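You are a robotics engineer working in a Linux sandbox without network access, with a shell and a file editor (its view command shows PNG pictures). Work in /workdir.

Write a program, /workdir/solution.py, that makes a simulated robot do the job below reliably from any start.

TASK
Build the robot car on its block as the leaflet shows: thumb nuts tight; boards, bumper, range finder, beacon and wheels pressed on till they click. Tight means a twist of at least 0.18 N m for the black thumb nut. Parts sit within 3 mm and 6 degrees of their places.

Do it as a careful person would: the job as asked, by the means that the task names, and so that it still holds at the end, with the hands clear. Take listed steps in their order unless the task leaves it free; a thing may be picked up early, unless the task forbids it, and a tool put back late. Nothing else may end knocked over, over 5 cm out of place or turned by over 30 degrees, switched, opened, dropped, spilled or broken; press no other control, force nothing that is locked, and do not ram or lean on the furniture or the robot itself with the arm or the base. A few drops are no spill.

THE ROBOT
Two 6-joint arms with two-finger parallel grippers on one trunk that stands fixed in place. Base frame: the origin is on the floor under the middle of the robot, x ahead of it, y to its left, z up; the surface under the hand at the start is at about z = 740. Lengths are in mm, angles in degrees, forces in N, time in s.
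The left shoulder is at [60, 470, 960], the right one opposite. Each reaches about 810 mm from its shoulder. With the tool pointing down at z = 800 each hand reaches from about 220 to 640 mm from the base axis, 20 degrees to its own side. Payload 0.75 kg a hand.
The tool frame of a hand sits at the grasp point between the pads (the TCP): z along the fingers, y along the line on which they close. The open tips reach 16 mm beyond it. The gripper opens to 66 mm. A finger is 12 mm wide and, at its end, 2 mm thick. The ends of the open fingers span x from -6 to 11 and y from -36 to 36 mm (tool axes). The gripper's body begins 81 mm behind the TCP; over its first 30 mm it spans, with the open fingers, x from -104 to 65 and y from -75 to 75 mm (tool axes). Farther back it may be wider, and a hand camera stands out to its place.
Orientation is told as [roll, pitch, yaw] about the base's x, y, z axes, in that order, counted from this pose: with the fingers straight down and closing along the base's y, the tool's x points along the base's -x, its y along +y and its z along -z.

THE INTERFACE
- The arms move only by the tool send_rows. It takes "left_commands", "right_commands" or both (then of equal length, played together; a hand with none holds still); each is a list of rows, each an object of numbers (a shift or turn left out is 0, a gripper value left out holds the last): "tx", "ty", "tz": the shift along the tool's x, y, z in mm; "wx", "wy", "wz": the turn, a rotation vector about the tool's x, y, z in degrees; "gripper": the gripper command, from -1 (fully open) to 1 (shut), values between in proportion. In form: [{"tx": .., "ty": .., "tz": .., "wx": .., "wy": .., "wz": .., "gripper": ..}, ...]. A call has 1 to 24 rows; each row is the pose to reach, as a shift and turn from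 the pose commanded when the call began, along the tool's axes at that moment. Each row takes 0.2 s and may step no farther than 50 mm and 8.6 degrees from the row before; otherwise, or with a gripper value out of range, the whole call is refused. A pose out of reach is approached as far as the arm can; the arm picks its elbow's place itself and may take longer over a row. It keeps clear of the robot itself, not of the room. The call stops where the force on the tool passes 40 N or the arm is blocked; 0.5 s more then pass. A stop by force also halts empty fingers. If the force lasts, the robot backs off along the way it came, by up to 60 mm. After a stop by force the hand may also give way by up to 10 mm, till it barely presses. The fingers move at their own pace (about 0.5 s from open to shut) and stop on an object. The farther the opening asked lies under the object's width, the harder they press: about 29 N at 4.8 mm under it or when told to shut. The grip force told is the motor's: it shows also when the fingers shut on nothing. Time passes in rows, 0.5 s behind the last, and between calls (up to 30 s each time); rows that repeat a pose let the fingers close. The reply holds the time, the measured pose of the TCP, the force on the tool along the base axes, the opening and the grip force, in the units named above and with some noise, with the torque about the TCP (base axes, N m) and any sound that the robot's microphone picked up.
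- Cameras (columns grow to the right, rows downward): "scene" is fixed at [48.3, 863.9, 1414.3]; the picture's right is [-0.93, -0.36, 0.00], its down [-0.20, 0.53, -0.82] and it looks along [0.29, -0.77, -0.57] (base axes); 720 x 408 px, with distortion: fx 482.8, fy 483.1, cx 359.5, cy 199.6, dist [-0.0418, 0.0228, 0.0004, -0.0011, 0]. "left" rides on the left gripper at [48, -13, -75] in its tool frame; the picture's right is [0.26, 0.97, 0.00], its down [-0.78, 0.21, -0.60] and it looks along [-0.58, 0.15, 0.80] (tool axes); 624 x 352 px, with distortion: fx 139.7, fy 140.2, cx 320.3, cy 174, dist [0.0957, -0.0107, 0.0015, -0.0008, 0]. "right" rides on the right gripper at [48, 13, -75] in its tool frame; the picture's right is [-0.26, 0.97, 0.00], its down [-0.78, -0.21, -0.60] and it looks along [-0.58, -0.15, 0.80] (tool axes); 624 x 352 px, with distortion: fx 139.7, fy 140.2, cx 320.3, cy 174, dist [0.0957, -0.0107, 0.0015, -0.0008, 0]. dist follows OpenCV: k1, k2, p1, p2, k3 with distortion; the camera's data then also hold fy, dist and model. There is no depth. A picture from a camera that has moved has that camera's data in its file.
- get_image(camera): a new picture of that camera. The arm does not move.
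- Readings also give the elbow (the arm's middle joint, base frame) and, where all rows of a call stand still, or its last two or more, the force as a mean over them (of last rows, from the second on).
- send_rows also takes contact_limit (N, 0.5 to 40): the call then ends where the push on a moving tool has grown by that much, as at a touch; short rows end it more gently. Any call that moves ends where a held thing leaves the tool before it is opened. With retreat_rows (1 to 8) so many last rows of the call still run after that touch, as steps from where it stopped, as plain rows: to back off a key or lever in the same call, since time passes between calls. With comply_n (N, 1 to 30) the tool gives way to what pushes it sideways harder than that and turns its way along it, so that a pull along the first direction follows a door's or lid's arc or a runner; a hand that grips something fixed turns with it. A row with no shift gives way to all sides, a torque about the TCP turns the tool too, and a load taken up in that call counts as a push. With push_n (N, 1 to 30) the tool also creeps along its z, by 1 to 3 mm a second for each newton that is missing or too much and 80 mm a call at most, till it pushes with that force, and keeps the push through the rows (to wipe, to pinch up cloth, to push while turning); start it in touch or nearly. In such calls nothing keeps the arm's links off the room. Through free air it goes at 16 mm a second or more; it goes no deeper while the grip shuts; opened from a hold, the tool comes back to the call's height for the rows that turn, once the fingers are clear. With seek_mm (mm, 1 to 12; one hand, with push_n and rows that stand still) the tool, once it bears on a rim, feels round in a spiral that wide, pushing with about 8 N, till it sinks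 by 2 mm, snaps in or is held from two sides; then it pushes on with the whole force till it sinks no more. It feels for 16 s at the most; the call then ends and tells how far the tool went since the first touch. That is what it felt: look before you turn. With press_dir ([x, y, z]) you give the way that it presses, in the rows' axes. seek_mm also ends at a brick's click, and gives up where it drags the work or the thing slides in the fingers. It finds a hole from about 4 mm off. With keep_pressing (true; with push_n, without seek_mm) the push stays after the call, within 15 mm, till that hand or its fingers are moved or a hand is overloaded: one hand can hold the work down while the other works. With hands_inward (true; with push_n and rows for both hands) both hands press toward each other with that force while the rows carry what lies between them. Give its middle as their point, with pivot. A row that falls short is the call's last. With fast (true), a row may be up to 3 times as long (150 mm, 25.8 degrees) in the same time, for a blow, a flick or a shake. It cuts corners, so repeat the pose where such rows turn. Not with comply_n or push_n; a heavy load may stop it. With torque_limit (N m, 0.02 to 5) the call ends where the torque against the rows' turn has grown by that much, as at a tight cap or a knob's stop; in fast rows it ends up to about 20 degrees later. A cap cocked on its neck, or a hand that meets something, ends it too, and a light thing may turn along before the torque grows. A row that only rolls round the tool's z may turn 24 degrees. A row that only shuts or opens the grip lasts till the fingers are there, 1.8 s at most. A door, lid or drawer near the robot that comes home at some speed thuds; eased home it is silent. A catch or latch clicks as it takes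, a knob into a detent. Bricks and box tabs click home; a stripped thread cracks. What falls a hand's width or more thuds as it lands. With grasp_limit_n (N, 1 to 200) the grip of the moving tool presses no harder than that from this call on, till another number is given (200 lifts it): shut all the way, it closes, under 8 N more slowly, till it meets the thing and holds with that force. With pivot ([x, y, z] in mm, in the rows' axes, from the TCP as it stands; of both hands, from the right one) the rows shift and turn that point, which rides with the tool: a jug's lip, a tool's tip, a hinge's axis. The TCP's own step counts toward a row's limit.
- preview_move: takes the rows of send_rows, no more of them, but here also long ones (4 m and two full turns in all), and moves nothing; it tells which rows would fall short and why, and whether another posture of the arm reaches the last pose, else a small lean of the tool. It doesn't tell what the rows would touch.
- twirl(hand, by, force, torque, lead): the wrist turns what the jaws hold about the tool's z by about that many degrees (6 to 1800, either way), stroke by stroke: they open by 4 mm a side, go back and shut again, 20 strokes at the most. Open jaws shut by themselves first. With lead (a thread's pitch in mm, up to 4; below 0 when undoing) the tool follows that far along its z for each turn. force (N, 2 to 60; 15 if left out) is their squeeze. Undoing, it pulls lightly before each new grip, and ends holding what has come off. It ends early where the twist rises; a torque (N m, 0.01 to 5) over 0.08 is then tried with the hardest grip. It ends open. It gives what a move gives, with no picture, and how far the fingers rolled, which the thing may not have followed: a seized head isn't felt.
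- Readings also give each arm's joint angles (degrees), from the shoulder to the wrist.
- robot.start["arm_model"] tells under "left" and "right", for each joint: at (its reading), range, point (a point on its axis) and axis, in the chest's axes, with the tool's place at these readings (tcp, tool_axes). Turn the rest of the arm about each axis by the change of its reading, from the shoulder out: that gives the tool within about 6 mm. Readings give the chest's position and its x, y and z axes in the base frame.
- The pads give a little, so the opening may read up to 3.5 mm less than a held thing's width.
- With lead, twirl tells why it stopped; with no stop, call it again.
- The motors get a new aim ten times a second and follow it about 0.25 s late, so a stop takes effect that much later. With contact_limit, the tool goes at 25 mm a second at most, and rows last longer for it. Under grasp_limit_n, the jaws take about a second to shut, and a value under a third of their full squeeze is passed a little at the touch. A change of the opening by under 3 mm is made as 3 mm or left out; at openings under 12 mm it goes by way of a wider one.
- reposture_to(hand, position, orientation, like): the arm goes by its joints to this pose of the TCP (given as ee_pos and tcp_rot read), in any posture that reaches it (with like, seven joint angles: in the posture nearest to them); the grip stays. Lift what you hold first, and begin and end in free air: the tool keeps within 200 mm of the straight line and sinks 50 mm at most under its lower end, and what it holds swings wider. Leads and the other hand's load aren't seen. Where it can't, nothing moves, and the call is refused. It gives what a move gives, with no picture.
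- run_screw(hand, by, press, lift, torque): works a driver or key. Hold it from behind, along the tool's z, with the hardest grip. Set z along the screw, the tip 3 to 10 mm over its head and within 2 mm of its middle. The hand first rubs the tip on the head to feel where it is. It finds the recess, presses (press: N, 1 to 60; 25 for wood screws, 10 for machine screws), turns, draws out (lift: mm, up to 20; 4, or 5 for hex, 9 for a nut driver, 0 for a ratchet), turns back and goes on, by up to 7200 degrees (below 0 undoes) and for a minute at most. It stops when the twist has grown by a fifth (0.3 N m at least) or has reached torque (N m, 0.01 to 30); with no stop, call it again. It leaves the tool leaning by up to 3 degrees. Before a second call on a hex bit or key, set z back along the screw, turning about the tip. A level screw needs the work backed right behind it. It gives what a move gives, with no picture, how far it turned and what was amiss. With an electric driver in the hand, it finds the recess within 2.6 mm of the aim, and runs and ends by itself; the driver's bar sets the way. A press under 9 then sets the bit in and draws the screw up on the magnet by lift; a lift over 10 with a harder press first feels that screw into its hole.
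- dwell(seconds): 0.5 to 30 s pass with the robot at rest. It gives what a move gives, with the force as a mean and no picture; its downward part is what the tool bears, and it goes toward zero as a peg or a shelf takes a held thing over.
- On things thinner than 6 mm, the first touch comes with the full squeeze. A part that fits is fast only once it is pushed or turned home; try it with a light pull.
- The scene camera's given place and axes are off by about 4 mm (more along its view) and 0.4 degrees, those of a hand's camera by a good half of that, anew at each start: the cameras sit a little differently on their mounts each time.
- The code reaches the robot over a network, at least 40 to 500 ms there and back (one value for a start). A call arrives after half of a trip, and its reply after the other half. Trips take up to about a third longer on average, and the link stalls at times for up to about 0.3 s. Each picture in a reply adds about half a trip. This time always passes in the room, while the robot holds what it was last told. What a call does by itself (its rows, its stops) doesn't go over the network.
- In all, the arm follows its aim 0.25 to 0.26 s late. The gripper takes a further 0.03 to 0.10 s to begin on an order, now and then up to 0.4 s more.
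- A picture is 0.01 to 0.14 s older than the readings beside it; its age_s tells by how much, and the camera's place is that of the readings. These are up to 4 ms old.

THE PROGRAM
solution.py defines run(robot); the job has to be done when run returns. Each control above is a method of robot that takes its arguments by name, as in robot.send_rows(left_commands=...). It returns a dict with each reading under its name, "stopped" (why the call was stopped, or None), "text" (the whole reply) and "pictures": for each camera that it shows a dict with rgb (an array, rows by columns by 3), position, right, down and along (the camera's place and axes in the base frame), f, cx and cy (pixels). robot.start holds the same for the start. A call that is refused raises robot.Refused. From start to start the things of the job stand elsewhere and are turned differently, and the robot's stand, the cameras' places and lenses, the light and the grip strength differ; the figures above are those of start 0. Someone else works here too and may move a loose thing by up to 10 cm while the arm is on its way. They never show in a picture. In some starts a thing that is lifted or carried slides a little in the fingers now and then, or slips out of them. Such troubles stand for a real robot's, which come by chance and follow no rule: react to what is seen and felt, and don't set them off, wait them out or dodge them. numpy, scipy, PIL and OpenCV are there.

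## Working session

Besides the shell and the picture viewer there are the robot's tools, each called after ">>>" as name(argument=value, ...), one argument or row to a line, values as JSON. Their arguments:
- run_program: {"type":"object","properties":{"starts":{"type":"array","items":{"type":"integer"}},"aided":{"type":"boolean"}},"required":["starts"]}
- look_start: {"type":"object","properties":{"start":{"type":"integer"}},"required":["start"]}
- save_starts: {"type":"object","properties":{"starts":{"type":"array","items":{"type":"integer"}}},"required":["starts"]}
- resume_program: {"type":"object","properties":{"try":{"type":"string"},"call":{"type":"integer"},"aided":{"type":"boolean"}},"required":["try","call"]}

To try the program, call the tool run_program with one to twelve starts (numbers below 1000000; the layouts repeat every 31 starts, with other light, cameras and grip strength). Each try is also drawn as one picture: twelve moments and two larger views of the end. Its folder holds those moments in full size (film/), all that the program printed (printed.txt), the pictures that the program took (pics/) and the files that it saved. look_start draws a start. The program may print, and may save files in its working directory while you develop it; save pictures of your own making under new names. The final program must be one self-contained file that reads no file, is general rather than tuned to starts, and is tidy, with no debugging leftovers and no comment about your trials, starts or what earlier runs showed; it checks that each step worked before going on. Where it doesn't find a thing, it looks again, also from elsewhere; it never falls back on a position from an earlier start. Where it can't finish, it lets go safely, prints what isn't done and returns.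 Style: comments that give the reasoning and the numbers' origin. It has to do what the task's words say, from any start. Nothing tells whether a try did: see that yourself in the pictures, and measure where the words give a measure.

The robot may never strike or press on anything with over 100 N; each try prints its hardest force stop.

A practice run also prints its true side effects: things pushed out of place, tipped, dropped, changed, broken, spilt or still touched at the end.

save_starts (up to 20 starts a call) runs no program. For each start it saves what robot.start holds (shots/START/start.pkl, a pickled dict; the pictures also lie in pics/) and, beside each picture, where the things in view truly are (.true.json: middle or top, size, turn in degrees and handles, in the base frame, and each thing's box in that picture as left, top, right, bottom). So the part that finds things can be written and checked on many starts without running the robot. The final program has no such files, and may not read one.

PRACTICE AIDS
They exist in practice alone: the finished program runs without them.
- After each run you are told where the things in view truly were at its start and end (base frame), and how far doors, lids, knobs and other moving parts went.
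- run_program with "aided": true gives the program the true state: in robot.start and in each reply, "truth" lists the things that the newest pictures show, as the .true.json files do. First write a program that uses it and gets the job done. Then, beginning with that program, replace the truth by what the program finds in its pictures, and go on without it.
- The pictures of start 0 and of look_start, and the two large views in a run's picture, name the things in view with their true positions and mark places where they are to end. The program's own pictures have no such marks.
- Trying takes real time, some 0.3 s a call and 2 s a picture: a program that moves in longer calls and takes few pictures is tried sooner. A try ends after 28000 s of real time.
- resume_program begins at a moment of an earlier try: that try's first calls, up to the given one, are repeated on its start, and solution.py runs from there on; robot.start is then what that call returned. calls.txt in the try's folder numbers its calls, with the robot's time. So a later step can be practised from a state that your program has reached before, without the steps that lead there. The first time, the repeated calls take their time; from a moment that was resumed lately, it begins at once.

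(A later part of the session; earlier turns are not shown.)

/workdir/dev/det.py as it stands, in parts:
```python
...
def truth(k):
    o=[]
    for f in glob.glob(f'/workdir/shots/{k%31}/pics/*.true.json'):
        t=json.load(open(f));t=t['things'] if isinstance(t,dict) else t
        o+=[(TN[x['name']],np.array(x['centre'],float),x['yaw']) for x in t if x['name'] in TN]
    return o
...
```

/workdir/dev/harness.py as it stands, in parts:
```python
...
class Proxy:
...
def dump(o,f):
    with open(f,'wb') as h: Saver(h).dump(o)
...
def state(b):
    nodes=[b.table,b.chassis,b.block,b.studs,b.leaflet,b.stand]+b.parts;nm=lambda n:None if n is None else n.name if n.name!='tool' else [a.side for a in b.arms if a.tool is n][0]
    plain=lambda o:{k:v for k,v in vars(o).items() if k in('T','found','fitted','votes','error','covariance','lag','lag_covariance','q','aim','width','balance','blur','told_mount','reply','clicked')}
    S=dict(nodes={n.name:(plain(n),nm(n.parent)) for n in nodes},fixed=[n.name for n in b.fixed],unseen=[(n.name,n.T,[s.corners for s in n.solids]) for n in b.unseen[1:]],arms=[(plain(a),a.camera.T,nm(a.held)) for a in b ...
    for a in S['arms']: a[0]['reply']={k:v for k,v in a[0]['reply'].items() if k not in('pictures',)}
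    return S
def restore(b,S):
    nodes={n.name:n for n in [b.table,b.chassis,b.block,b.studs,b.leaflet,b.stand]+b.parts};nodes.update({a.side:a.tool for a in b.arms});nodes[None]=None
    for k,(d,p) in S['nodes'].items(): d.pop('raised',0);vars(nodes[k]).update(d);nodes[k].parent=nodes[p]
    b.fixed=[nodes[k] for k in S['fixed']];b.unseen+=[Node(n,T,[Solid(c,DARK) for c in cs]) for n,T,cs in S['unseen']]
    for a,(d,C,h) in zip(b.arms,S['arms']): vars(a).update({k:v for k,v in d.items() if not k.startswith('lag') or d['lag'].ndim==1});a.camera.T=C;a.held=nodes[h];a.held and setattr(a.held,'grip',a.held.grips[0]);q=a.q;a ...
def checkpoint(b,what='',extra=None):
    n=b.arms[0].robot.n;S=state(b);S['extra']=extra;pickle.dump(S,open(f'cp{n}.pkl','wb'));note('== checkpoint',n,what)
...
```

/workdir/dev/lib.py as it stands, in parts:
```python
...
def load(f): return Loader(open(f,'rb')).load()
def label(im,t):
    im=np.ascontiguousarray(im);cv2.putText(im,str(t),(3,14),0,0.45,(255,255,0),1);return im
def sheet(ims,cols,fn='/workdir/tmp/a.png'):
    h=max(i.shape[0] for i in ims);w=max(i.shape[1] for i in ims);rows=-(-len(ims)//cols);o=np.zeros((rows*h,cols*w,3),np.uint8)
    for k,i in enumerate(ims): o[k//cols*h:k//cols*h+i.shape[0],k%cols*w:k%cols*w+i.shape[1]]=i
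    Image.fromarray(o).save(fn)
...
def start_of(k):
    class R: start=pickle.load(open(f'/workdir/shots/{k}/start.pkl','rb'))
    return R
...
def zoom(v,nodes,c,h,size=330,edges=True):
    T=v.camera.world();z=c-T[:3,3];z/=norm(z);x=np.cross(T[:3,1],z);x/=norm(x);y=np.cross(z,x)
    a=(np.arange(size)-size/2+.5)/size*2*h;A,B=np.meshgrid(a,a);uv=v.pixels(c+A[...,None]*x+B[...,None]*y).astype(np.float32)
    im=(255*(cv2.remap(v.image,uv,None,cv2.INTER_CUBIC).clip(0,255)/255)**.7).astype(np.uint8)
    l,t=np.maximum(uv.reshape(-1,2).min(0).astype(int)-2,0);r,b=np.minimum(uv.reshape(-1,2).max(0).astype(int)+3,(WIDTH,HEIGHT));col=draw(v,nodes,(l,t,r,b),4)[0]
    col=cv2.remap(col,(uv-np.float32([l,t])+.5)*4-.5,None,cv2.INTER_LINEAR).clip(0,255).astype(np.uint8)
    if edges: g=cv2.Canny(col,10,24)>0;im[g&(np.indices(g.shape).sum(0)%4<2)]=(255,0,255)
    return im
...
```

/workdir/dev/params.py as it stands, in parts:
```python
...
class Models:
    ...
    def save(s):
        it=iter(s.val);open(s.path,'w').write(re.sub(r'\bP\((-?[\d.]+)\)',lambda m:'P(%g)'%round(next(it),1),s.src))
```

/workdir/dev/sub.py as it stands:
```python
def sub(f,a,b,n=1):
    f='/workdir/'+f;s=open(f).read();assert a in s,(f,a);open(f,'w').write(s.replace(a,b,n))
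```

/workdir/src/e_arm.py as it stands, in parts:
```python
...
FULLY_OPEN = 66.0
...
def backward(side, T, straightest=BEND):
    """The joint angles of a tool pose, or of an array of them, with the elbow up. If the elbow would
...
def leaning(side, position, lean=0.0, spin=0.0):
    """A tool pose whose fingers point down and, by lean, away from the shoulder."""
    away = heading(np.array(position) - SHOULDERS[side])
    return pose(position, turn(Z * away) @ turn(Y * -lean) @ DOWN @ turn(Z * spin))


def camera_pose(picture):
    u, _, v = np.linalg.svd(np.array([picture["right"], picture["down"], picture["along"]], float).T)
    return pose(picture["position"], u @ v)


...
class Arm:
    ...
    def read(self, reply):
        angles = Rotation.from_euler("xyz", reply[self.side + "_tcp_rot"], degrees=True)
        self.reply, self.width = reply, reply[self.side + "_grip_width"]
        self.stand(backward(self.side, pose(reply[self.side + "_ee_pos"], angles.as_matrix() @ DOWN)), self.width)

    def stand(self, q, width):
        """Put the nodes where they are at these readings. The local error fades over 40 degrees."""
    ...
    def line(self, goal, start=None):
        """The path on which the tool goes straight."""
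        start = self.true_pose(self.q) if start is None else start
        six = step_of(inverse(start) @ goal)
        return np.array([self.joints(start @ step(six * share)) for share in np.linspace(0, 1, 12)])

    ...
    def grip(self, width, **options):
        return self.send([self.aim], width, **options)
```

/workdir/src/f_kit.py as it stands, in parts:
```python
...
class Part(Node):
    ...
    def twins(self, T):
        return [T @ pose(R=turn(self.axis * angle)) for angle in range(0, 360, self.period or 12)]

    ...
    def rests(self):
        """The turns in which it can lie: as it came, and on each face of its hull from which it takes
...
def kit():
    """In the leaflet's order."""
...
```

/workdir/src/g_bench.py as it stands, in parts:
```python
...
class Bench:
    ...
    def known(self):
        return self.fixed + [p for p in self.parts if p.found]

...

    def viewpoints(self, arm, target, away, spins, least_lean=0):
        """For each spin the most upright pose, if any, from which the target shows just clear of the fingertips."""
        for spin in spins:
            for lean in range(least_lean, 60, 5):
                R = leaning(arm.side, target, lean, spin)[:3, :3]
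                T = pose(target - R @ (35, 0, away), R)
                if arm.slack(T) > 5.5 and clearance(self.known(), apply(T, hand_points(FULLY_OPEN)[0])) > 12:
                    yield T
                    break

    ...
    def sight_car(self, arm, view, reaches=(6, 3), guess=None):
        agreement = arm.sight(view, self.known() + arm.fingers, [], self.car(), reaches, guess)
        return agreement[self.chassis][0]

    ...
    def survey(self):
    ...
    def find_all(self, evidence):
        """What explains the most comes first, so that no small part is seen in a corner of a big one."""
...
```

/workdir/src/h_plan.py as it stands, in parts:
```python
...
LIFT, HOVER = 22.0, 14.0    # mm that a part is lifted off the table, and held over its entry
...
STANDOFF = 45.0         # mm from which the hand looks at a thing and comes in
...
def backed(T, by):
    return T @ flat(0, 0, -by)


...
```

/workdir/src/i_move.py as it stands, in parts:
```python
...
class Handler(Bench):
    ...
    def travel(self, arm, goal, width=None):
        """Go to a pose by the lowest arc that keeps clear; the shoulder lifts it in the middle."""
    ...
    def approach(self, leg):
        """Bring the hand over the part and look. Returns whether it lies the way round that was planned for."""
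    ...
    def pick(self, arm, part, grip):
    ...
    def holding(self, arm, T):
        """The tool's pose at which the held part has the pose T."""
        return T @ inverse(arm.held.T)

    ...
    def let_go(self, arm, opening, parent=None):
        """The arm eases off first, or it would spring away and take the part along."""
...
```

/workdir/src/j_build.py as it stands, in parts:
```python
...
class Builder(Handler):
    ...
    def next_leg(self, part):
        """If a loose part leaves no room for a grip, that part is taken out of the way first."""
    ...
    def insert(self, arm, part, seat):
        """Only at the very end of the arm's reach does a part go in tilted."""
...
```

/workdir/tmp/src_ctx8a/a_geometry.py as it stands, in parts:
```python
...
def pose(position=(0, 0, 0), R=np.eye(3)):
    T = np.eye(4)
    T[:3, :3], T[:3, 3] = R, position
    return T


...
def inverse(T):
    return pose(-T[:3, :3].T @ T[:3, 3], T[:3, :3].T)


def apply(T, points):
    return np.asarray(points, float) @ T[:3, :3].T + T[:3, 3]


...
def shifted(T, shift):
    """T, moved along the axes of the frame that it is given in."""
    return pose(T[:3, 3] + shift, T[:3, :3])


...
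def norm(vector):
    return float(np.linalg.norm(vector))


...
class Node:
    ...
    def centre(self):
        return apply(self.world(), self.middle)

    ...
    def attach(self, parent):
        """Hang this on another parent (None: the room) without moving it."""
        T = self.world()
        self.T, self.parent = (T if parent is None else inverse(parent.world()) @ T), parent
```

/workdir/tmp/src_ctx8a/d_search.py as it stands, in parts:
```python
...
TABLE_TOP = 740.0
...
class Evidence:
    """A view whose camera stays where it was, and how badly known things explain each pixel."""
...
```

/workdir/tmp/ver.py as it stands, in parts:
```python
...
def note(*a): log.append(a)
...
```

```bash
cd /workdir && ls shots/0/pics/ && python -c "
import json;t=json.load(open('shots/0/pics/000_scene.true.json'));print(json.dumps(t)[:1200])"; cat src/e_arm.py
```

```text
000_left.json
000_left.png
000_left.true.json
000_right.json
000_right.png
000_right.true.json
000_scene.json
000_scene.png
000_scene.true.json
{"time_s": 0.0, "things": [{"name": "drive motor", "centre": [639.0, 153.0, 751.0], "size": [22.0, 65.0, 36.0], "yaw": 177.0, "tilt": 90, "foot_top_z": [740.0, 762.0], "box": [217, 211, 245, 227]}, {"name": "drive motor", "centre": [642.0, -96.0, 751.0], "size": [22.0, 65.0, 36.0], "yaw": 15.0, "tilt": 90, "foot_top_z": [740.0, 762.0], "box": [268, 164, 293, 174]}, {"name": "motor clamp", "centre": [462.0, 391.0, 749.0], "size": [102.0, 22.0, 18.0], "yaw": 33.0, "tilt": 0, "foot_top_z": [740.0, 758.0], "box": [211, 308, 269, 327]}, {"name": "cell pack", "centre": [495.0, 210.0, 755.0], "size": [58.0, 31.0, 30.0], "yaw": -124.0, "tilt": 0, "foot_top_z": [740.0, 770.0], "box": [257, 236, 289, 264]}, {"name": "short spacer", "centre": [257.0, 252.0, 746.0], "size":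 [15.0, 15.0, 13.0], "yaw": 70.0, "tilt": 0, "foot_top_z": [740.0, 753.0], "box": [369, 290, 377, 300]}, {"name": "long spacer", "centre": [313.0, 29.0, 760.0], "size": [15.0, 15.0, 40.0], "yaw": 120.0, "tilt": 0, "foot_top_z": [740.0, 780.0], "box": [379, 209, 386, 226]}, {"name": "car deck", "centre": [513.0, -357.0, 771.0], "size": [86.0, 229.0, 22.0], "yaw": -94.0, "tilt": 0, "foot_top_z": [760.0, 782.0], "box": [324, 11


# ----------------------------------------------------------------------------------------------
# An arm. Its joints are: waist, shoulder, elbow, forearm roll, wrist pitch, tool roll.
# ----------------------------------------------------------------------------------------------

SHOULDERS = {"left": np.array([60.0, 470.0, 960.0]), "right": np.array([60.0, -470.0, 960.0])}
UPPER_ARM, FOREARM, HAND, BEND = 305.85, 300.0, 199.7, 11.23      # from robot.start["arm_model"]
DOWN = np.diag([-1.0, 1.0, -1.0])                                 # the tool at roll, pitch, yaw 0
# Just inside the joints' ranges. The elbow also keeps off the stretched arm and the wrist pitch off
# zero, where the robot would be free to flip the posture.
LOWEST, HIGHEST = np.array([-170, -95, 24, -168, 20, -168]), np.array([170, 69.5, 170, 168, 120, 168])
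LIMITS = LOWEST - 4, HIGHEST + (4, 0.7, 4, 4, 4, 4)      # for corrections and retreats, which aren't planned
JOINT_PACE = np.array([7, 4.5, 8, 12, 12, 16])      # degrees a row; faster moves trip the force stop
ROW_SHIFT, ROW_TURN, MOST_ROWS = 45.0, 7.7, 24      # 90 % of what a row may step
# By how many degrees each joint usually trails its aim, measured in free air: by its sag, and by
# its friction against the way it went. At the shoulder both grow with the arm's reach.
LAG = np.array([[0, 0.11], [-1.3, 0.91], [-0.36, 0.36], [0, 0.26], [-0.05, 0.17], [0, 0.2]])
LAG_SPREAD = np.array([[0.02, 0.02], [0.12, 0.08], [0.08, 0.08], [0.15, 0.07], [0.12, 0.05], [0.08, 0.06]])
SCATTER = np.array([0.45, 0.45, 0.45, 0.12, 0.12, 0.12])      # of where the tool comes to rest
STIFFNESS = np.array([43, 265, 227, 10.4, 37, 10.4])          # N m per radian
FULLY_OPEN = 66.0
PLATFORM = (182, 878)       # x and z of its front edge, with the room that preview_move asks for


def links(side, q):
    """A point on each joint's axis, the axes, and the tool's pose."""
    waist = turn(Z * q[0])
    upper, fore = waist @ turn(Y * (q[1] + BEND)), waist @ turn(Y * (q[1] + q[2]))
    rolled = fore @ turn(Z * q[3])
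    R = rolled @ turn(Y * q[4]) @ turn(Z * q[5])
    shoulder = SHOULDERS[side]
    elbow = shoulder + UPPER_ARM * upper[:, 2]
    wrist = elbow + FOREARM * fore[:, 2]
    return (np.array([shoulder, shoulder, elbow, wrist, wrist, wrist]),
            np.array([Z, waist[:, 1], waist[:, 1], fore[:, 2], rolled[:, 1], R[:, 2]]),
            pose(wrist + HAND * R[:, 2], R))


def forward(side, q):
    return links(side, q)[2]


def backward(side, T, straightest=BEND):
    """The joint angles of a tool pose, or of an array of them, with the elbow up. If the elbow would
    have to be straighter than this, the tool falls short."""
    x, y, z = np.moveaxis(T[..., :3, 3] - HAND * T[..., :3, 2] - SHOULDERS[side], -1, 0)
    cosine = (x * x + y * y + z * z - UPPER_ARM ** 2 - FOREARM ** 2) / (2 * UPPER_ARM * FOREARM)
    elbow = np.arccos(np.clip(cosine, -1, np.cos(np.radians(straightest - BEND))))
    upper = np.arctan2(np.hypot(x, y), z) - np.arctan2(FOREARM * np.sin(elbow), UPPER_ARM + FOREARM * np.cos(elbow))
    waist = np.arctan2(y, x)
    cw, sw, cp, sp = np.cos(waist), np.sin(waist), np.cos(upper + elbow), np.sin(upper + elbow)
    under, beside, along = (np.stack(v, -1) for v in ((cw * cp, sw * cp, -sp), (-sw, cw, 0 * cw), (cw * sp, sw * sp, cp)))
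    tool = np.einsum("...i,...ij->j...", along, T[..., :3, :3])
    roll = np.arctan2((beside * T[..., :3, 2]).sum(-1), (under * T[..., :3, 2]).sum(-1))
    q = np.stack([waist, upper, elbow, roll, np.arccos(np.clip(tool[2], -1, 1)), np.arctan2(tool[1], -tool[0])], -1)
    return np.degrees(q) + (0, -BEND, BEND, 0, 0, 0)


def twists(side, q):
    """The six-step of the tool per degree of each joint, as columns."""
    points, axes, T = links(side, q)
    return np.r_[(np.radians(np.cross(axes, T[:3, 3] - points)) @ T[:3, :3]).T, (axes @ T[:3, :3]).T]


def leaning(side, position, lean=0.0, spin=0.0):
    """A tool pose whose fingers point down and, by lean, away from the shoulder."""
    away = heading(np.array(position) - SHOULDERS[side])
    return pose(position, turn(Z * away) @ turn(Y * -lean) @ DOWN @ turn(Z * spin))


def camera_pose(picture):
    u, _, v = np.linalg.svd(np.array([picture["right"], picture["down"], picture["along"]], float).T)
    return pose(picture["position"], u @ v)


class Failed(Exception):
    """A step didn't work, for the reason given."""


class Arm:
    """Moves the true tool, not the one that the motors tell of.

    A Kalman filter learns the difference from every picture. Its state is: an offset of each
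    joint, a shift of the base, a fixed step at the tool (the camera's mount) and a step that only
    holds near the present posture. A second filter learns each joint's sag and friction, so that
    a move can be aimed beyond its goal by just what the joint will stay behind.
    """

    LOCAL = np.array([0.4, 0.4, 0.4, 0.1, 0.1, 0.1])      # what joint offsets leave unexplained
    UNKNOWN = np.r_[[4, 2, 2, 2, 2, 2], [30, 30, 6], [1, 1, 1, 0.3, 0.3, 0.3], LOCAL]

    def __init__(self, robot, side):
        self.robot, self.side = robot, side
        self.forget()
        self.lag, self.lag_covariance = LAG.ravel().copy(), np.diag(LAG_SPREAD.ravel() ** 2)
        self.tool = Node("tool", np.eye(4))
        self.fingers = [Node("finger", np.eye(4), finger_model(s), self.tool) for s in SIDES]
        self.q, self.balance, self.blur, self.clicks = None, np.ones(3), 1.1, 0
        self.read(robot.start)
        self.aim, self.held = self.q.copy(), None
        self.told_mount = inverse(forward(side, self.q)) @ camera_pose(robot.start["pictures"][side])
        self.camera = Node("camera", self.told_mount, parent=self.tool)

    # What the readings mean.

    def forget(self):
        self.error, self.covariance = np.zeros(21), np.diag(self.UNKNOWN ** 2)

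    def true_pose(self, q):
        e = self.error
        return shifted(forward(self.side, q + e[:6]), e[6:9]) @ step(e[9:15] + e[15:])

    def joints(self, T):
        """The readings at which the true tool has the pose T."""
        e = self.error
        return backward(self.side, pose(-e[6:9]) @ T @ inverse(step(e[9:15] + e[15:])), LIMITS[0][2] + e[2]) - e[:6]

    def slack(self, T):
        """By how many degrees the joints keep off their limits at this pose."""
        q = self.joints(T)
        return np.minimum(q - LIMITS[0], LIMITS[1] - q).min()

    def over_platform(self, q, points):
        """How far these points of the tool keep from the arms' platform, as the robot reckons it."""
        return (apply(forward(self.side, q), points)[:, ::2] - PLATFORM).max(1).min()

    def call(self, control, **arguments):
        try:
            reply = getattr(self.robot, control)(**arguments)
        except self.robot.Refused as refusal:
            raise Failed(f"{control} was refused ({refusal})") from refusal
        self.clicks += any(line.startswith("heard") and "snap" in line for line in reply["text"].splitlines())
        return reply

    def read(self, reply):
        angles = Rotation.from_euler("xyz", reply[self.side + "_tcp_rot"], degrees=True)
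        self.reply, self.width = reply, reply[self.side + "_grip_width"]
        self.stand(backward(self.side, pose(reply[self.side + "_ee_pos"], angles.as_matrix() @ DOWN)), self.width)

    def stand(self, q, width):
        """Put the nodes where they are at these readings. The local error fades over 40 degrees."""
        if self.q is not None:
            kept = np.r_[np.ones(15), np.full(6, np.exp(-norm(q - self.q) / 40))]
            self.error *= kept
            self.covariance = self.covariance * np.outer(kept, kept) + np.diag((1 - kept ** 2) * self.UNKNOWN ** 2)
        self.q, self.tool.T = q, self.true_pose(q)
        for s, finger in zip(SIDES, self.fingers):
            finger.T = flat(0, s * width / 2, 0)

    def look(self):
        picture = self.call("get_image", camera=self.side)["pictures"][self.side]
        self.stand(backward(self.side, camera_pose(picture) @ inverse(self.told_mount)), self.width)
        return picture

    def view(self, picture=None):
        return View(picture or self.look(), self.camera, self.balance, self.blur)

    def sight(self, view, nodes, free, wanted, reaches=(6, 3), guess=None):
        """Fit a picture with the tool free too, and learn from where the tool turns out to be."""
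        before = self.true_pose(self.q)
        J = np.c_[twists(self.side, self.q + self.error[:6]), np.r_[before[:3, :3].T, np.zeros((3, 3))],
                  np.eye(6), np.eye(6)]
        S = J @ self.covariance @ J.T
        self.tool.expected, self.tool.covariance = before, S
        self.tool.T = before if guess is None else guess
        agreement = fit([view], nodes, [self.tool] + free, wanted, reaches)
        gain = self.covariance @ J.T @ np.linalg.inv(S)
        self.covariance = self.covariance - gain @ (S - self.tool.covariance) @ gain.T
        for _ in range(3):
            self.error = self.error + gain @ step_of(inverse(self.true_pose(self.q)) @ self.tool.T)
        return agreement

    # Moving.

    def balanced(self):
        """The aim at which the arm just carries itself where it is."""
        return self.q + self.trailing(self.q, np.zeros(6)) @ self.lag

    def anchor(self):
        """Make the commanded pose known again: rows count from it, and no reading tells it."""
        self.aim = self.balanced()
        T = forward(self.side, self.aim)
        angles = Rotation.from_matrix(T[:3, :3] @ DOWN).as_euler("xyz", degrees=True)
        self.read(self.call("reposture_to", hand=self.side, position=T[:3, 3].tolist(), orientation=angles.tolist(),
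                            like=list(map(float, self.reply[self.side + "_joint angles"]))))

    def rows(self, a, b):
        """How many rows the tool needs between two sets of joint angles."""
        six = step_of(inverse(forward(self.side, a)) @ forward(self.side, b))
        return max(norm(six[:3]) / ROW_SHIFT, norm(six[3:]) / ROW_TURN)

    def send(self, aims, width=None, **options):
        """Send joint aims as rows, in halves where they are too long. Returns why the robot stopped, or None."""
        aims = [q for a, b in zip([self.aim, *aims], aims)
                for q in ([(a + b) / 2, b] if self.rows(a, b) > 1.07 else [b])]
        for first in range(0, len(aims), MOST_ROWS):
            part, origin = aims[first:first + MOST_ROWS], inverse(forward(self.side, self.aim))
            rows = [dict(zip(("tx", "ty", "tz", "wx", "wy", "wz"), step_of(origin @ forward(self.side, q)).tolist()))
                    for q in part]
            if width is not None:
                for row in rows:
                    row["gripper"] = float(np.clip(1 - 2 * width / FULLY_OPEN, -1, 1))
            self.read(self.call("send_rows", **{self.side + "_commands": rows}, **options))
            self.aim = np.array(part[-1])
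            if stopped := self.reply["stopped"] or ("out of reach" if "out of reach" in self.reply["text"] else None):
                self.anchor()
                return stopped
        return None

    def follow(self, path, pace=1.0, width=None, free=True, **options):
        """Run through a list of joint readings, easing in and out. In free air, learn from the end."""
        path = np.vstack([path[0], np.clip(path[1:], *LIMITS)])
        rows = [max(self.rows(a, b), *np.abs(b - a) / JOINT_PACE, 1e-6) for a, b in zip(path, path[1:])]
        times = np.r_[0, np.cumsum(rows)] / (0.9 * pace)
        count = int(np.ceil(times[-1] + min(2.5, 1.5 * times[-1])))
        speed = np.minimum(3, np.minimum(np.arange(1, count + 1), np.arange(count, 0, -1)))
        at = np.cumsum(speed) / speed.sum() * times[-1]
        aims, last, way = [] if width is None else [self.aim], self.q, np.zeros(6)      # the jaws move first
        ahead = self.aim - self.q
        for q in np.array([np.interp(at, times, joint) for joint in path.T]).T:
            moves = np.abs(q - last) > 0.04
            way = np.where(moves, np.sign(q - last), way)
            ahead = np.where(moves, self.trailing(q, way) @ self.lag, ahead)
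            last = np.where(moves, q, last)
            aims.append(np.minimum(last + ahead, HIGHEST + (6, 0.3, 6, 6, 5, 6)))
        travel = norm((path[-1] - path[0])[:5])
        self.lag_covariance += np.diag((LAG_SPREAD * (1, 0.4)).ravel() ** 2) * (0.01 + travel / 100)
        stopped = self.send(aims + aims[-1:], width, **options)
        if free and not stopped:
            self.learn_lag(way)
        return stopped

    def learn_lag(self, way):
        """Each joint that has moved now trails its aim by its sag and half its dead band."""
        moved = np.nonzero(way)[0]
        H = self.trailing(self.q, way)[moved]
        to_joints = np.linalg.inv(twists(self.side, self.q))[moved] * SCATTER
        S = H @ self.lag_covariance @ H.T + to_joints @ to_joints.T + np.eye(len(moved)) * 0.06 ** 2
        gain = self.lag_covariance @ H.T @ np.linalg.inv(S)
        surprise = (self.aim - self.q)[moved] - H @ self.lag
        if surprise @ np.linalg.solve(S, surprise) < 25:          # else something was touched
            self.lag += gain @ surprise
            self.lag_covariance -= gain @ H @ self.lag_covariance

    def trailing(self, q, way):
        """The matrix that turns the lag's twelve numbers into degrees at each joint."""
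        points, _, T = links(self.side, q)
        masses = np.array([points[2], points[3], T[:3, 3] - 130 * T[:3, 2]]) - points[0]
        lever = (masses @ turn(Z * q[0])[:, 0]) @ (0.6, 0.55, 1.0) / 1000      # 1 near the full reach
        rows = np.c_[np.ones(6), way]
        rows[1] *= lever, 0.17 + 0.83 * lever
        return block_diag(*rows)

    def motions(self, q, point):
        """The shift of a point of the room that rides with the tool, and the turn, per degree of each joint."""
        points, axes, _ = links(self.side, q + self.error[:6])
        return np.r_[np.radians(np.cross(axes, point - self.error[6:9] - points)).T, axes.T]

    def bearing(self, q, point, force):
        """How far beyond q the joints have to aim for the tool to push with a force at a point."""
        return np.degrees(np.degrees(self.motions(q, point)[:3].T @ force / 1000) / STIFFNESS)

    def arc(self, goal, start=None):
        """The path on which all joints turn evenly."""
        return np.linspace(self.q if start is None else self.joints(start), self.joints(goal), 16)

    def line(self, goal, start=None):
        """The path on which the tool goes straight."""
        start = self.true_pose(self.q) if start is None else start
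        six = step_of(inverse(start) @ goal)
        return np.array([self.joints(start @ step(six * share)) for share in np.linspace(0, 1, 12)])

    def miss(self, goal, point=(0, 0, 0)):
        """How far a point of the tool is from where it would be at the goal, in the room's axes."""
        return apply(goal, point) - apply(self.tool.T, point)

    def settle(self, goal, tolerance=(0.3, 0.3, 0.6), point=(0, 0, 0), tries=6, free=True):
        for _ in range(tries):
            if norm(self.miss(goal, point) / tolerance) < 1 and norm(turn_of(inverse(goal) @ self.tool.T)) < 0.7:
                return True
            if self.follow(self.line(goal), 0.4, free=free):
                return False
        return norm(self.miss(goal, point) / tolerance) < 1

    def grip(self, width, **options):
        return self.send([self.aim], width, **options)
```

```bash
cd /workdir && cp -r src tmp/src_ctx9a && cat dev/plans.py && cat > tmp/t2.py <<'E'
exec(open('/workdir/dev/lib.py').read())
for p in kit():
    hull, weight = ConvexHull(p.corners), p.skin[0].mean(0); out=[]; rests=[p.lying]
    for *down, offset in np.unique(hull.equations.round(2), axis=0):
        R = Rotation.align_vectors(-Z, down)[0].as_matrix()
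        points = (p.corners - weight) @ R.T
        sole = ConvexHull(points[points[:, 2] < points[:, 2].min() + 0.6, :2], qhull_options="QJ")
        a=np.degrees(np.arctan2(-sole.equations[:, 2].max(), -points[:, 2].min()))
        if a>2 and all(T[2, :3] @ R[2] < 0.97 for rest in rests for T in p.twins(pose(R=rest))):
            rests.append(R);out.append(f'{R[2].round(2)}:{a:.0f}')
    print(p.name,len(p.grips),weight.round(1),' '.join(out))
E
python tmp/t2.py
```

```text
"python dev/plans.py RUN [dx] : plan all parts offline from the 'found' checkpoint"
exec(open('/workdir/dev/lib.py').read())
def first(run): return min(int(f.split('cp')[-1][:-4]) for f in glob.glob(f'/workdir/runs/{run}*/cp*.pkl'))
lean=lambda T:int(round(np.degrees(np.arccos(-T[2,2].clip(-1,1)))))
slant=lambda g:0 if g.rough else int(round(np.degrees(np.arccos(np.abs(g.T[:3,1]).max().clip(0,1)))))
def plans(run,dx=0,show=8.5):
    b=offline(run,first(run));b.chassis.T=shifted(b.chassis.T,X*dx);o=[];t0=time.time()
    for p in b.parts:
        s=''
        if not p.found: o.append(p.name+' NOTFOUND');continue
        try:
            for k in range(5):
                l=b.next_leg(p);q=l.part
                s+=f' {"" if q is p else "<"+q.name+">"}{l.arm.side[0]}{lean(l.start@l.grip.T)}/{lean(l.end@l.grip.T)}'+('R' if l.grip.rough else '')+(f's{sl}' if (sl:=slant(l.grip)) else '')+('' if k else f'={l.cost:.0f}')
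                q.T=l.end
                if k==0: c=l.cost
                if l.last: break
            if c>show or k or slant(l.grip): o.append(p.name+s)
        except Failed: o.append(p.name.upper()+s+' NONE')
        p.T=b.seat(p);p.fitted=True;p.attach(b.chassis)
        if 'nut' in p.name:
            w=stroke(b.arms,p,b.chassis.T@p.seat,b.obstacles(p));o.append('STROKE NONE' if w is None else f'[{w[0].side[0]}{lean(w[1].T)} {w[2][0]-w[2][-1]}]')
    print(run,b.chassis.T[:2,3].round(),f'{time.time()-t0:.0f}s:',' | '.join(o),flush=True)
if __name__=='__main__':
    for r in sys.argv[1:]: plans(*[r.split('+')[0]],*[float(v) for v in r.split('+')[1:]])
left motor 3720 [ 3.4  0.3 11.1] [1. 0. 0.]:5 [ 0.24 -0.97  0.  ]:8 [0.09 1.   0.  ]:12 [0.08 0.94 0.33]:11 [ 0.08  0.94 -0.34]:13 [-0.  0. -1.]:40 [-0.82 -0.57  0.  ]:7 [-1.  0.  0.]:17
right motor 3720 [ 3.4  0.1 11.1] [1. 0. 0.]:5 [0.24 0.97 0.  ]:8 [ 0.09 -0.99  0.07]:10 [ 0.08 -0.94  0.33]:11 [ 0.08 -0.94 -0.34]:13 [-0.  0. -1.]:40 [-0.82  0.57  0.  ]:7 [-1.  0.  0.]:17
cell pack 4160 [ 0.4 -1.2 13.8] [1. 0. 0.]:41 [0. 1. 0.]:26 [-0.  0. -1.]:42
motor clamp 9576 [0.2 3.8 7.7] [1. 0. 0.]:11 [ 0.83  0.   -0.55]:22 [0. 1. 0.]:2 [-0.  0. -1.]:29
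bumper 4800 [-1.6  2.5 11.6] [1. 0. 0.]:23 [0.89 0.   0.45]:4 [0. 1. 0.]:5 [-0.  0. -1.]:32 [-0. -1.  0.]:5 [-1.  0.  0.]:44
driver board 2378 [-3.7 -0.3 10. ] [1. 0. 0.]:29 [ 0.11  0.91 -0.39]:6 [ 0.11 -0.91 -0.39]:6 [ 0.    0.99 -0.13]:2 [-0.44  0.   -0.9 ]:25 [-1.    0.   -0.09]:8
long spacer 240 [-0.3 -0.1 19.3] [1. 0. 0.]:11 [ 0.01  0.01 -1.  ]:19
short spacer 120 [-0.1  0.1  6.4] [1. 0. 0.]:10 [ 0.01  0.01 -1.  ]:48
deck 480 [7.6 0.2 3.5] [-1.    0.   -0.08]:6
front nut 120 [-0.  -0.2  8.6] [1. 0. 0.]:8 [0.67 0.   0.74]:3 [ 0.01  0.   -1.  ]:63
rear nut 120 [-0.  -0.2  8.6] [1. 0. 0.]:8 [0.67 0.   0.74]:3 [ 0.01  0.   -1.  ]:63
controller board 6340 [-0.3 -2.5  6.7] [1. 0. 0.]:3 [0.   0.99 0.11]:4 [-0.   -0.05 -1.  ]:23 [-1.  0.  0.]:3
breadboard 7016 [0.3 1.2 5. ] [1. 0. 0.]:5 [0.07 1.   0.  ]:4 [ 0.02  0.   -1.  ]:10 [-0. -1.  0.]:8 [-1.  0.  0.]:13
battery 3000 [ 0.4  0.3 24.3] [1. 0. 0.]:53 [ 0.1   0.38 -0.92]:3 [0. 1. 0.]:28 [-0.  0. -1.]:7
beacon 600 [ 0.1  0.4 14.5] [ 0.2   0.   -0.98]:3 [0. 0. 1.]:21
range finder 354 [ 1.1  0.1 13.6] [ 0.09  0.   -1.  ]:22 [0. 0. 1.]:29 [-1.  0.  0.]:49
left wheel 1180 [ 2.1 -0.  -0.7] [0.01 1.   0.01]:49 [ 0.01 -1.    0.01]:49
right wheel 1180 [ 2.1 -0.  -0.7] [0.01 1.   0.01]:49 [ 0.01 -1.    0.01]:49
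```

```bash
cd /workdir && cat dev/sub.py && python - <<'E'
import sys;sys.path.insert(0,'dev')
from sub import sub
sub('src/g_bench.py','''    def viewpoints(self, arm, target, away, spins, least_lean=0):
        """For each spin the most upright pose, if any, from which the target shows just clear of the fingertips."""
        for spin in spins:
            for lean in range(least_lean, 60, 5):
                R = leaning(arm.side, target, lean, spin)[:3, :3]
                T = pose(target - R @ (35, 0, away), R)
''','''    def viewpoints(self, arm, target, away, spins, least_lean=0, beside=0):
        """For each spin the most upright pose, if any, from which the target shows just clear of the
        fingertips; it is farther away where there is no room. From beside it, the views differ more."""
        for spin in spins:
            for lean, farther in sorted(itertools.product(range(least_lean, 60, 5), (0, 30, 60)), key=sum):
                R = leaning(arm.side, target, lean, spin)[:3, :3]
                T = pose(target - R @ (35, beside + arm.camera.T[1, 3] * bool(beside), away + farther), R)
''')
E
cat > tmp/drops.py <<'E'
import random
def keep(b,arm):
    view=arm.view();b.sight_car(arm,view,(5,3))
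    return dict(state(b),side=arm.side,image=view.image.astype(np.float16))
def drop_all(b,rng,names=None):
    for part in b.parts[::-1]:
        if part.fitted or not part.found or part is b.deck or (names and not any(n in part.name for n in names)): continue
        try:
            leg=b.next_leg(part)
            if leg.part is not part: continue
            if not b.approach(leg):
                leg=b.next_leg(part);b.approach(leg)
            arm=leg.arm;b.pick(arm,part,leg.grip)
            goal=b.holding(arm,shifted(leg.end,part.out*(part.entry+HOVER) if leg.last else Z*LIFT))
            follow=arm.follow;u=rng.uniform(.1,1)
            def cut(path,**k):
                arm.follow=follow;n=max(2,int(u*len(path)));follow(path[:n]);arm.grip(arm.width+12);del arm.follow
            arm.follow=cut;b.travel(arm,goal)
            part.attach(None);arm.held=None;part.found=False;last=part.T.copy()
            arm.follow(arm.line(backed(arm.tool.T,STANDOFF)),.4)
            place=part.centre()*(1,1,0)+Z*(TABLE_TOP+10);far=[];truth={}
            def look(T):
                b.travel(arm,T,FULLY_OPEN);r=arm.robot.get_image(camera=arm.side);p=r['pictures'][arm.side]
                arm.stand(backward(arm.side,camera_pose(p)@inverse(arm.told_mount)),arm.width)
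                view=arm.view(p);b.sight_car(arm,view,(5,3));t=r.get('truth') or []
                for x in (t['things'] if isinstance(t,dict) else t): truth[x['name'],tuple(np.round(x['centre'],-1))]=x
                return dict(state(b),side=arm.side,image=view.image.astype(np.float16))
            far=[look(T) for T in list(b.viewpoints(arm,place,170,(-120,0,120),0,80))]
            key=part.name.replace('left ','').replace('right ','').replace('front ','').replace('rear ','')
            same=[x for x in truth.values() if key in x['name'] and all(norm(np.array(x['centre'])-o.centre())>12 for o in b.parts if o.found and key in o.name)]
            if not same: note('DROP',part.name,'no truth',place.round());continue
            x=min(same,key=lambda x:norm(np.array(x['centre'])-place));c=np.array(x['centre'])
            close=[look(T) for T in list(b.viewpoints(arm,c+rng.normal(0,3,3),45,(-135,-45,45,135),0,75))]
            note('DROP',part.name,f'u {u:.2f} from',apply(last,part.middle).round(),'to',c,'tilt',x['tilt'],'z',x['foot_top_z'],len(far),len(close))
            pickle.dump(dict(part=part.name,last=last,far=far,close=close,truth=x,all=list(truth.values())),open(f'drop{arm.robot.n}.pkl','wb'))
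        except Failed as e:
            note('DROP skipped',part.name,e)
            for a in b.arms:
                if a.held: b.let_go(a,60)
def run(robot):
    b=Builder(Proxy(robot));b.find_all(b.survey());checkpoint(b,'found')
    drop_all(b,np.random.default_rng(int(time.time())))
E
python dev/build.py tmp/drops.py
```

```text
def sub(f,a,b,n=1):
    f='/workdir/'+f;s=open(f).read();assert a in s,(f,a);open(f,'w').write(s.replace(a,b,n))
2387 lines
```

>>> run_program(
  starts=[13,14],
  aided=true,
)

```text
start 13: the program ran to its end; ended at 1111 s after 512 calls; force stops 0; side effects: none; picture: runs/050_start13/film.png
truly, at the start (base frame, mm): drive motor middle [513.0, 59.0, 751.0], turned 178.0 degrees; drive motor middle [578.0, -150.0, 751.0], turned -15.0 degrees; motor clamp middle [292.0, 198.0, 749.0], turned 126.0 degrees; cell pack middle [619.0, 240.0, 755.0], turned 126.0 degrees; short spacer middle [504.0, 277.0, 746.0], turned -1.0 degrees; long spacer middle [587.0, 35.0, 760.0], turned 55.0 degrees; car deck middle [598.0, -390.0, 771.0], turned -101.0 degrees; purple battery middle [405.0, 78.0, 763.0], turned -66.0 degrees; kit wheel middle [540.0, 153.0, 773.0], turned 95.0 degrees; kit wheel middle [598.0, -254.0, 773.0], turned 85.0 degrees; driver board middle [441.0, 254.0, 755.0], turned 82.0 degrees; bumper middle [332.0, 285.0, 750.0], turned 0.0 degrees; black thumb nut middle [281.0, -228.0, 747.0], turned 39.0 degrees; black thumb nut middle [286.0, -339.0, 747.0], turned -162.0 degrees; kit breadboard middle [446.0, -187.0, 745.0], turned 53.0 degrees; controller board middle [283.0, -141.0, 750.0], turned 135.0 degrees
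truly, at the end (base frame, mm): drive motor middle [531.0, 39.0, 751.0], turned -178.0 degrees; drive motor middle [581.0, -87.0, 802.0], turned 0.0 degrees; motor clamp middle [279.0, 44.0, 749.0], turned 88.0 degrees; cell pack middle [575.0, 69.0, 755.0], turned 101.0 degrees; short spacer middle [507.0, 276.0, 746.0], turned 3.0 degrees; long spacer middle [602.0, 18.0, 747.0], turned 96.0 degrees; car deck middle [598.0, -390.0, 771.0], turned -101.0 degrees; purple battery middle [540.0, -42.0, 792.0], turned -79.0 degrees; kit wheel middle [630.0, 77.0, 753.0], turned -144.0 degrees; kit wheel middle [610.0, -229.0, 773.0], turned 177.0 degrees; driver board middle [392.0, 141.0, 755.0], turned 49.0 degrees; bumper middle [330.0, 271.0, 750.0], turned -29.0 degrees; black thumb nut middle [568.0, -63.0, 791.0], turned -57.0 degrees; black thumb nut middle [364.0, -300.0, 747.0], turned 117.0 degrees; kit breadboard middle [481.0, -274.0, 745.0], turned 70.0 degrees; controller board middle [298.0, -67.0, 750.0], turned -81.0 degrees

start 14: the program ran to its end; ended at 803 s after 377 calls; force stops 0; side effects: none; picture: runs/050_start14/film.png
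truly, at the start (base frame, mm): drive motor middle [479.0, 241.0, 751.0], turned -165.0 degrees; drive motor middle [593.0, -70.0, 751.0], turned 14.0 degrees; motor clamp middle [288.0, 378.0, 749.0], turned -163.0 degrees; cell pack middle [362.0, 233.0, 755.0], turned -44.0 degrees; short spacer middle [521.0, 389.0, 746.0], turned 129.0 degrees; long spacer middle [431.0, -83.0, 760.0], turned -150.0 degrees; car deck middle [550.0, -274.0, 771.0], turned -93.0 degrees; purple battery middle [570.0, 418.0, 763.0], turned 19.0 degrees; kit wheel middle [593.0, 286.0, 773.0], turned 92.0 degrees; kit wheel middle [583.0, -152.0, 773.0], turned 105.0 degrees; driver board middle [461.0, 308.0, 755.0], turned -8.0 degrees; bumper middle [495.0, 163.0, 750.0], turned 28.0 degrees; black thumb nut middle [376.0, -335.0, 747.0], turned 157.0 degrees; black thumb nut middle [415.0, 165.0, 747.0], turned -128.0 degrees; kit breadboard middle [486.0, -91.0, 745.0], turned -84.0 degrees; controller board middle [348.0, -97.0, 750.0], turned 77.0 degrees
truly, at the end (base frame, mm):
```

```bash
cd /workdir; grep -h "^DROP" runs/050_start13/notes.txt runs/050_start14/notes.txt | cut -c1-150; cat runs/050_start14/printed.txt | tail
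```

```text
DROP right wheel u 0.29 from [ 596. -222.  814.] to [ 604. -228.  773.] tilt 90 z [738.0, 808.0] 3 4
DROP left wheel u 0.72 from [586.  82. 836.] to [596.  76. 773.] tilt 90 z [729.0, 818.0] 3 4
DROP range finder no truth [329.   0. 750.]
DROP beacon no truth [ 406. -227.  750.]
DROP battery u 0.83 from [576. -16. 884.] to [541. -43. 792.] tilt 90 z [784.0, 801.0] 3 4
DROP skipped breadboard the breadboard isn't where it was
DROP controller board u 0.90 from [287. -61. 772.] to [298. -67. 750.] tilt 0 z [740.0, 760.0] 3 4
DROP rear nut u 0.83 from [558. -59. 873.] to [568. -65. 791.] tilt 0 z [784.0, 799.0] 3 4
DROP front nut u 0.38 from [ 354. -254.  811.] to [ 364. -300.  747.] tilt 180 z [740.0, 755.0] 3 4
DROP short spacer u 0.11 from [496. 281. 772.] to [507. 276. 746.] tilt 0 z [740.0, 753.0] 3 4
DROP long spacer u 0.40 from [ 556.   10. 1038.] to [600.  30. 747.] tilt 90 z [737.0, 758.0] 3 4
DROP driver board u 0.49 from [379. 145. 776.] to [392. 141. 755.] tilt 0 z [740.0, 770.0] 3 4
DROP bumper u 0.12 from [328. 285. 789.] to [330. 271. 750.] tilt 180 z [740.0, 760.0] 3 4
DROP skipped motor clamp reposture_to was refused (it found no way there; nothing moved)
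DROP cell pack u 0.74 from [554.  15. 837.] to [575.  69. 755.] tilt 90 z [740.0, 771.0] 3 4
DROP right motor u 0.79 from [571. -85. 904.] to [581. -87. 802.] tilt 90 z [790.0, 815.0] 3 4
DROP left motor u 0.25 from [513.  50. 823.] to [531.  39. 751.] tilt 90 z [740.0, 762.0] 3 4
DROP right wheel u 0.67 from [595. -79. 813.] to [ 596. -139.  753.] tilt 180 z [740.0, 766.0] 3 4
DROP left wheel u 0.23 from [595. 265. 794.] to [616. 263. 773.] tilt 90 z [729.0, 818.0] 3 4
DROP range finder no truth [273. -24. 750.]
DROP beacon no truth [ 541. -143.  750.]
DROP battery no truth [624. 161. 750.]
DROP breadboard no truth [492. -26. 750.]
DROP controller board no truth [333. -69. 750.]
DROP rear nut no truth [538.  97. 750.]
DROP front nut no truth [452. -41. 750.]
DROP short spacer no truth [518. 391. 750.]
DROP long spacer no truth [436.  45. 750.]
DROP driver board no truth [500. 176. 750.]
DROP skipped bumper the bumper isn't where it was
DROP cell pack no truth [383. 209. 750.]
DROP right motor no truth [596. -49. 750.]
DROP left motor no truth [529. 188. 750.]
```

```bash
cd /workdir && python -c "
from PIL import Image
im=Image.open('runs/050_start14/film.png');print(im.size);im.resize((1100,int(im.size[1]*1100/im.size[0]))).save('tmp/a.png')"; grep -n -i "thud\|heard" runs/050_start14/log.txt | cut -c1-160 | head -12
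```

```text
(1280, 1000)
3742:heard: thud
4321:heard: thud
```

View /workdir/tmp/a.png

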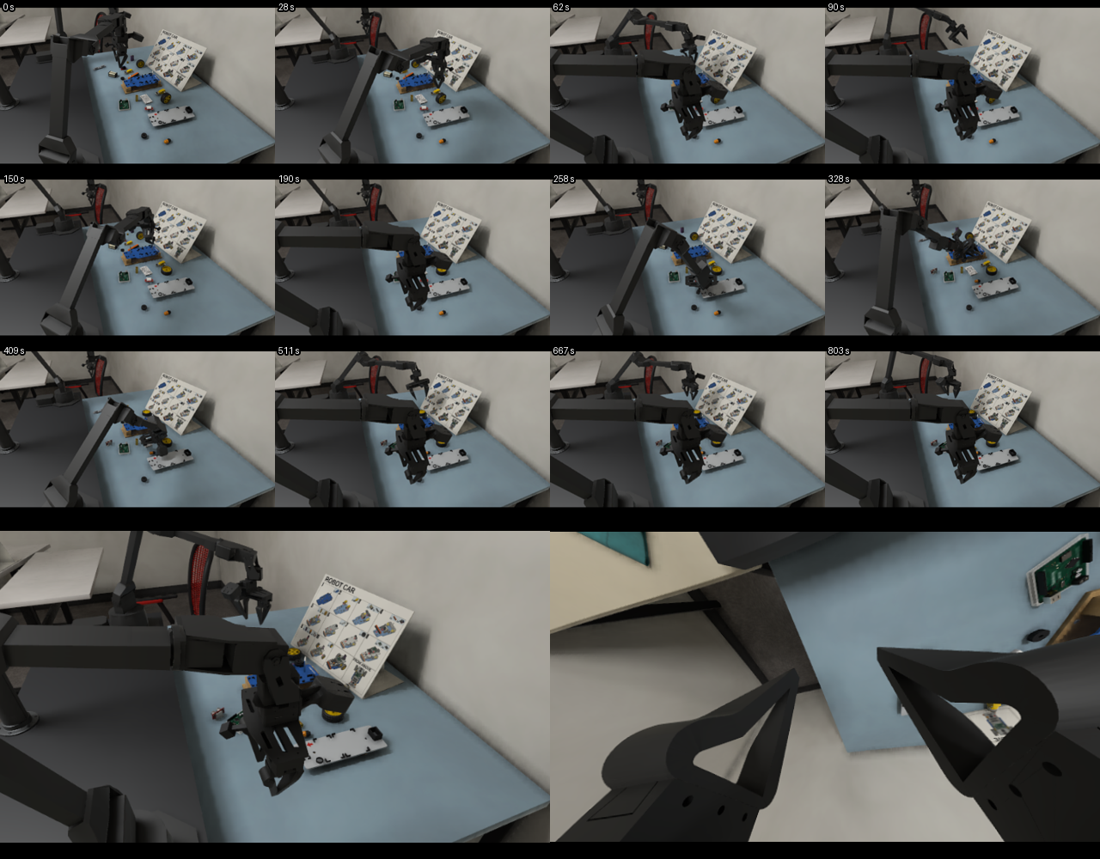

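```bash
cd /workdir && cat >> dev/lib.py <<'E'
def evid(b,S):
    restore(b,S);a=[x for x in b.arms if x.side==S['side']][0]
    v=a.view(START.start['pictures'][a.side]);v.image=S['image'].astype(np.float32);return Evidence(v,b.known(),a.fingers)
START=start_of(0)
def drops(pat='05'):
    return sorted(glob.glob(f'/workdir/runs/{pat}*/drop*.pkl'),key=lambda f:(f.split('/')[-2],int(f.split('drop')[-1][:-4])))
def dropped(f):
    D=pickle.load(open(f,'rb'));b=Builder(START);far=[evid(b,S) for S in D['far']];close=[evid(b,S) for S in D['close']]
    return b,b.part(D['part']),far,close,D
E
cat > tmp/t3.py <<'E'
exec(open('/workdir/dev/lib.py').read())
ims=[]
for f in drops():
    b,p,far,close,D=dropped(f);c=np.array(D['truth']['centre'])
    ims+=[label(zoom(e.view,[],c,45,130,False),p.name[:12] if not k else '') for k,e in enumerate(close)]
sheet(ims,8)
E
python tmp/t3.py
```

```text
(no output)
```

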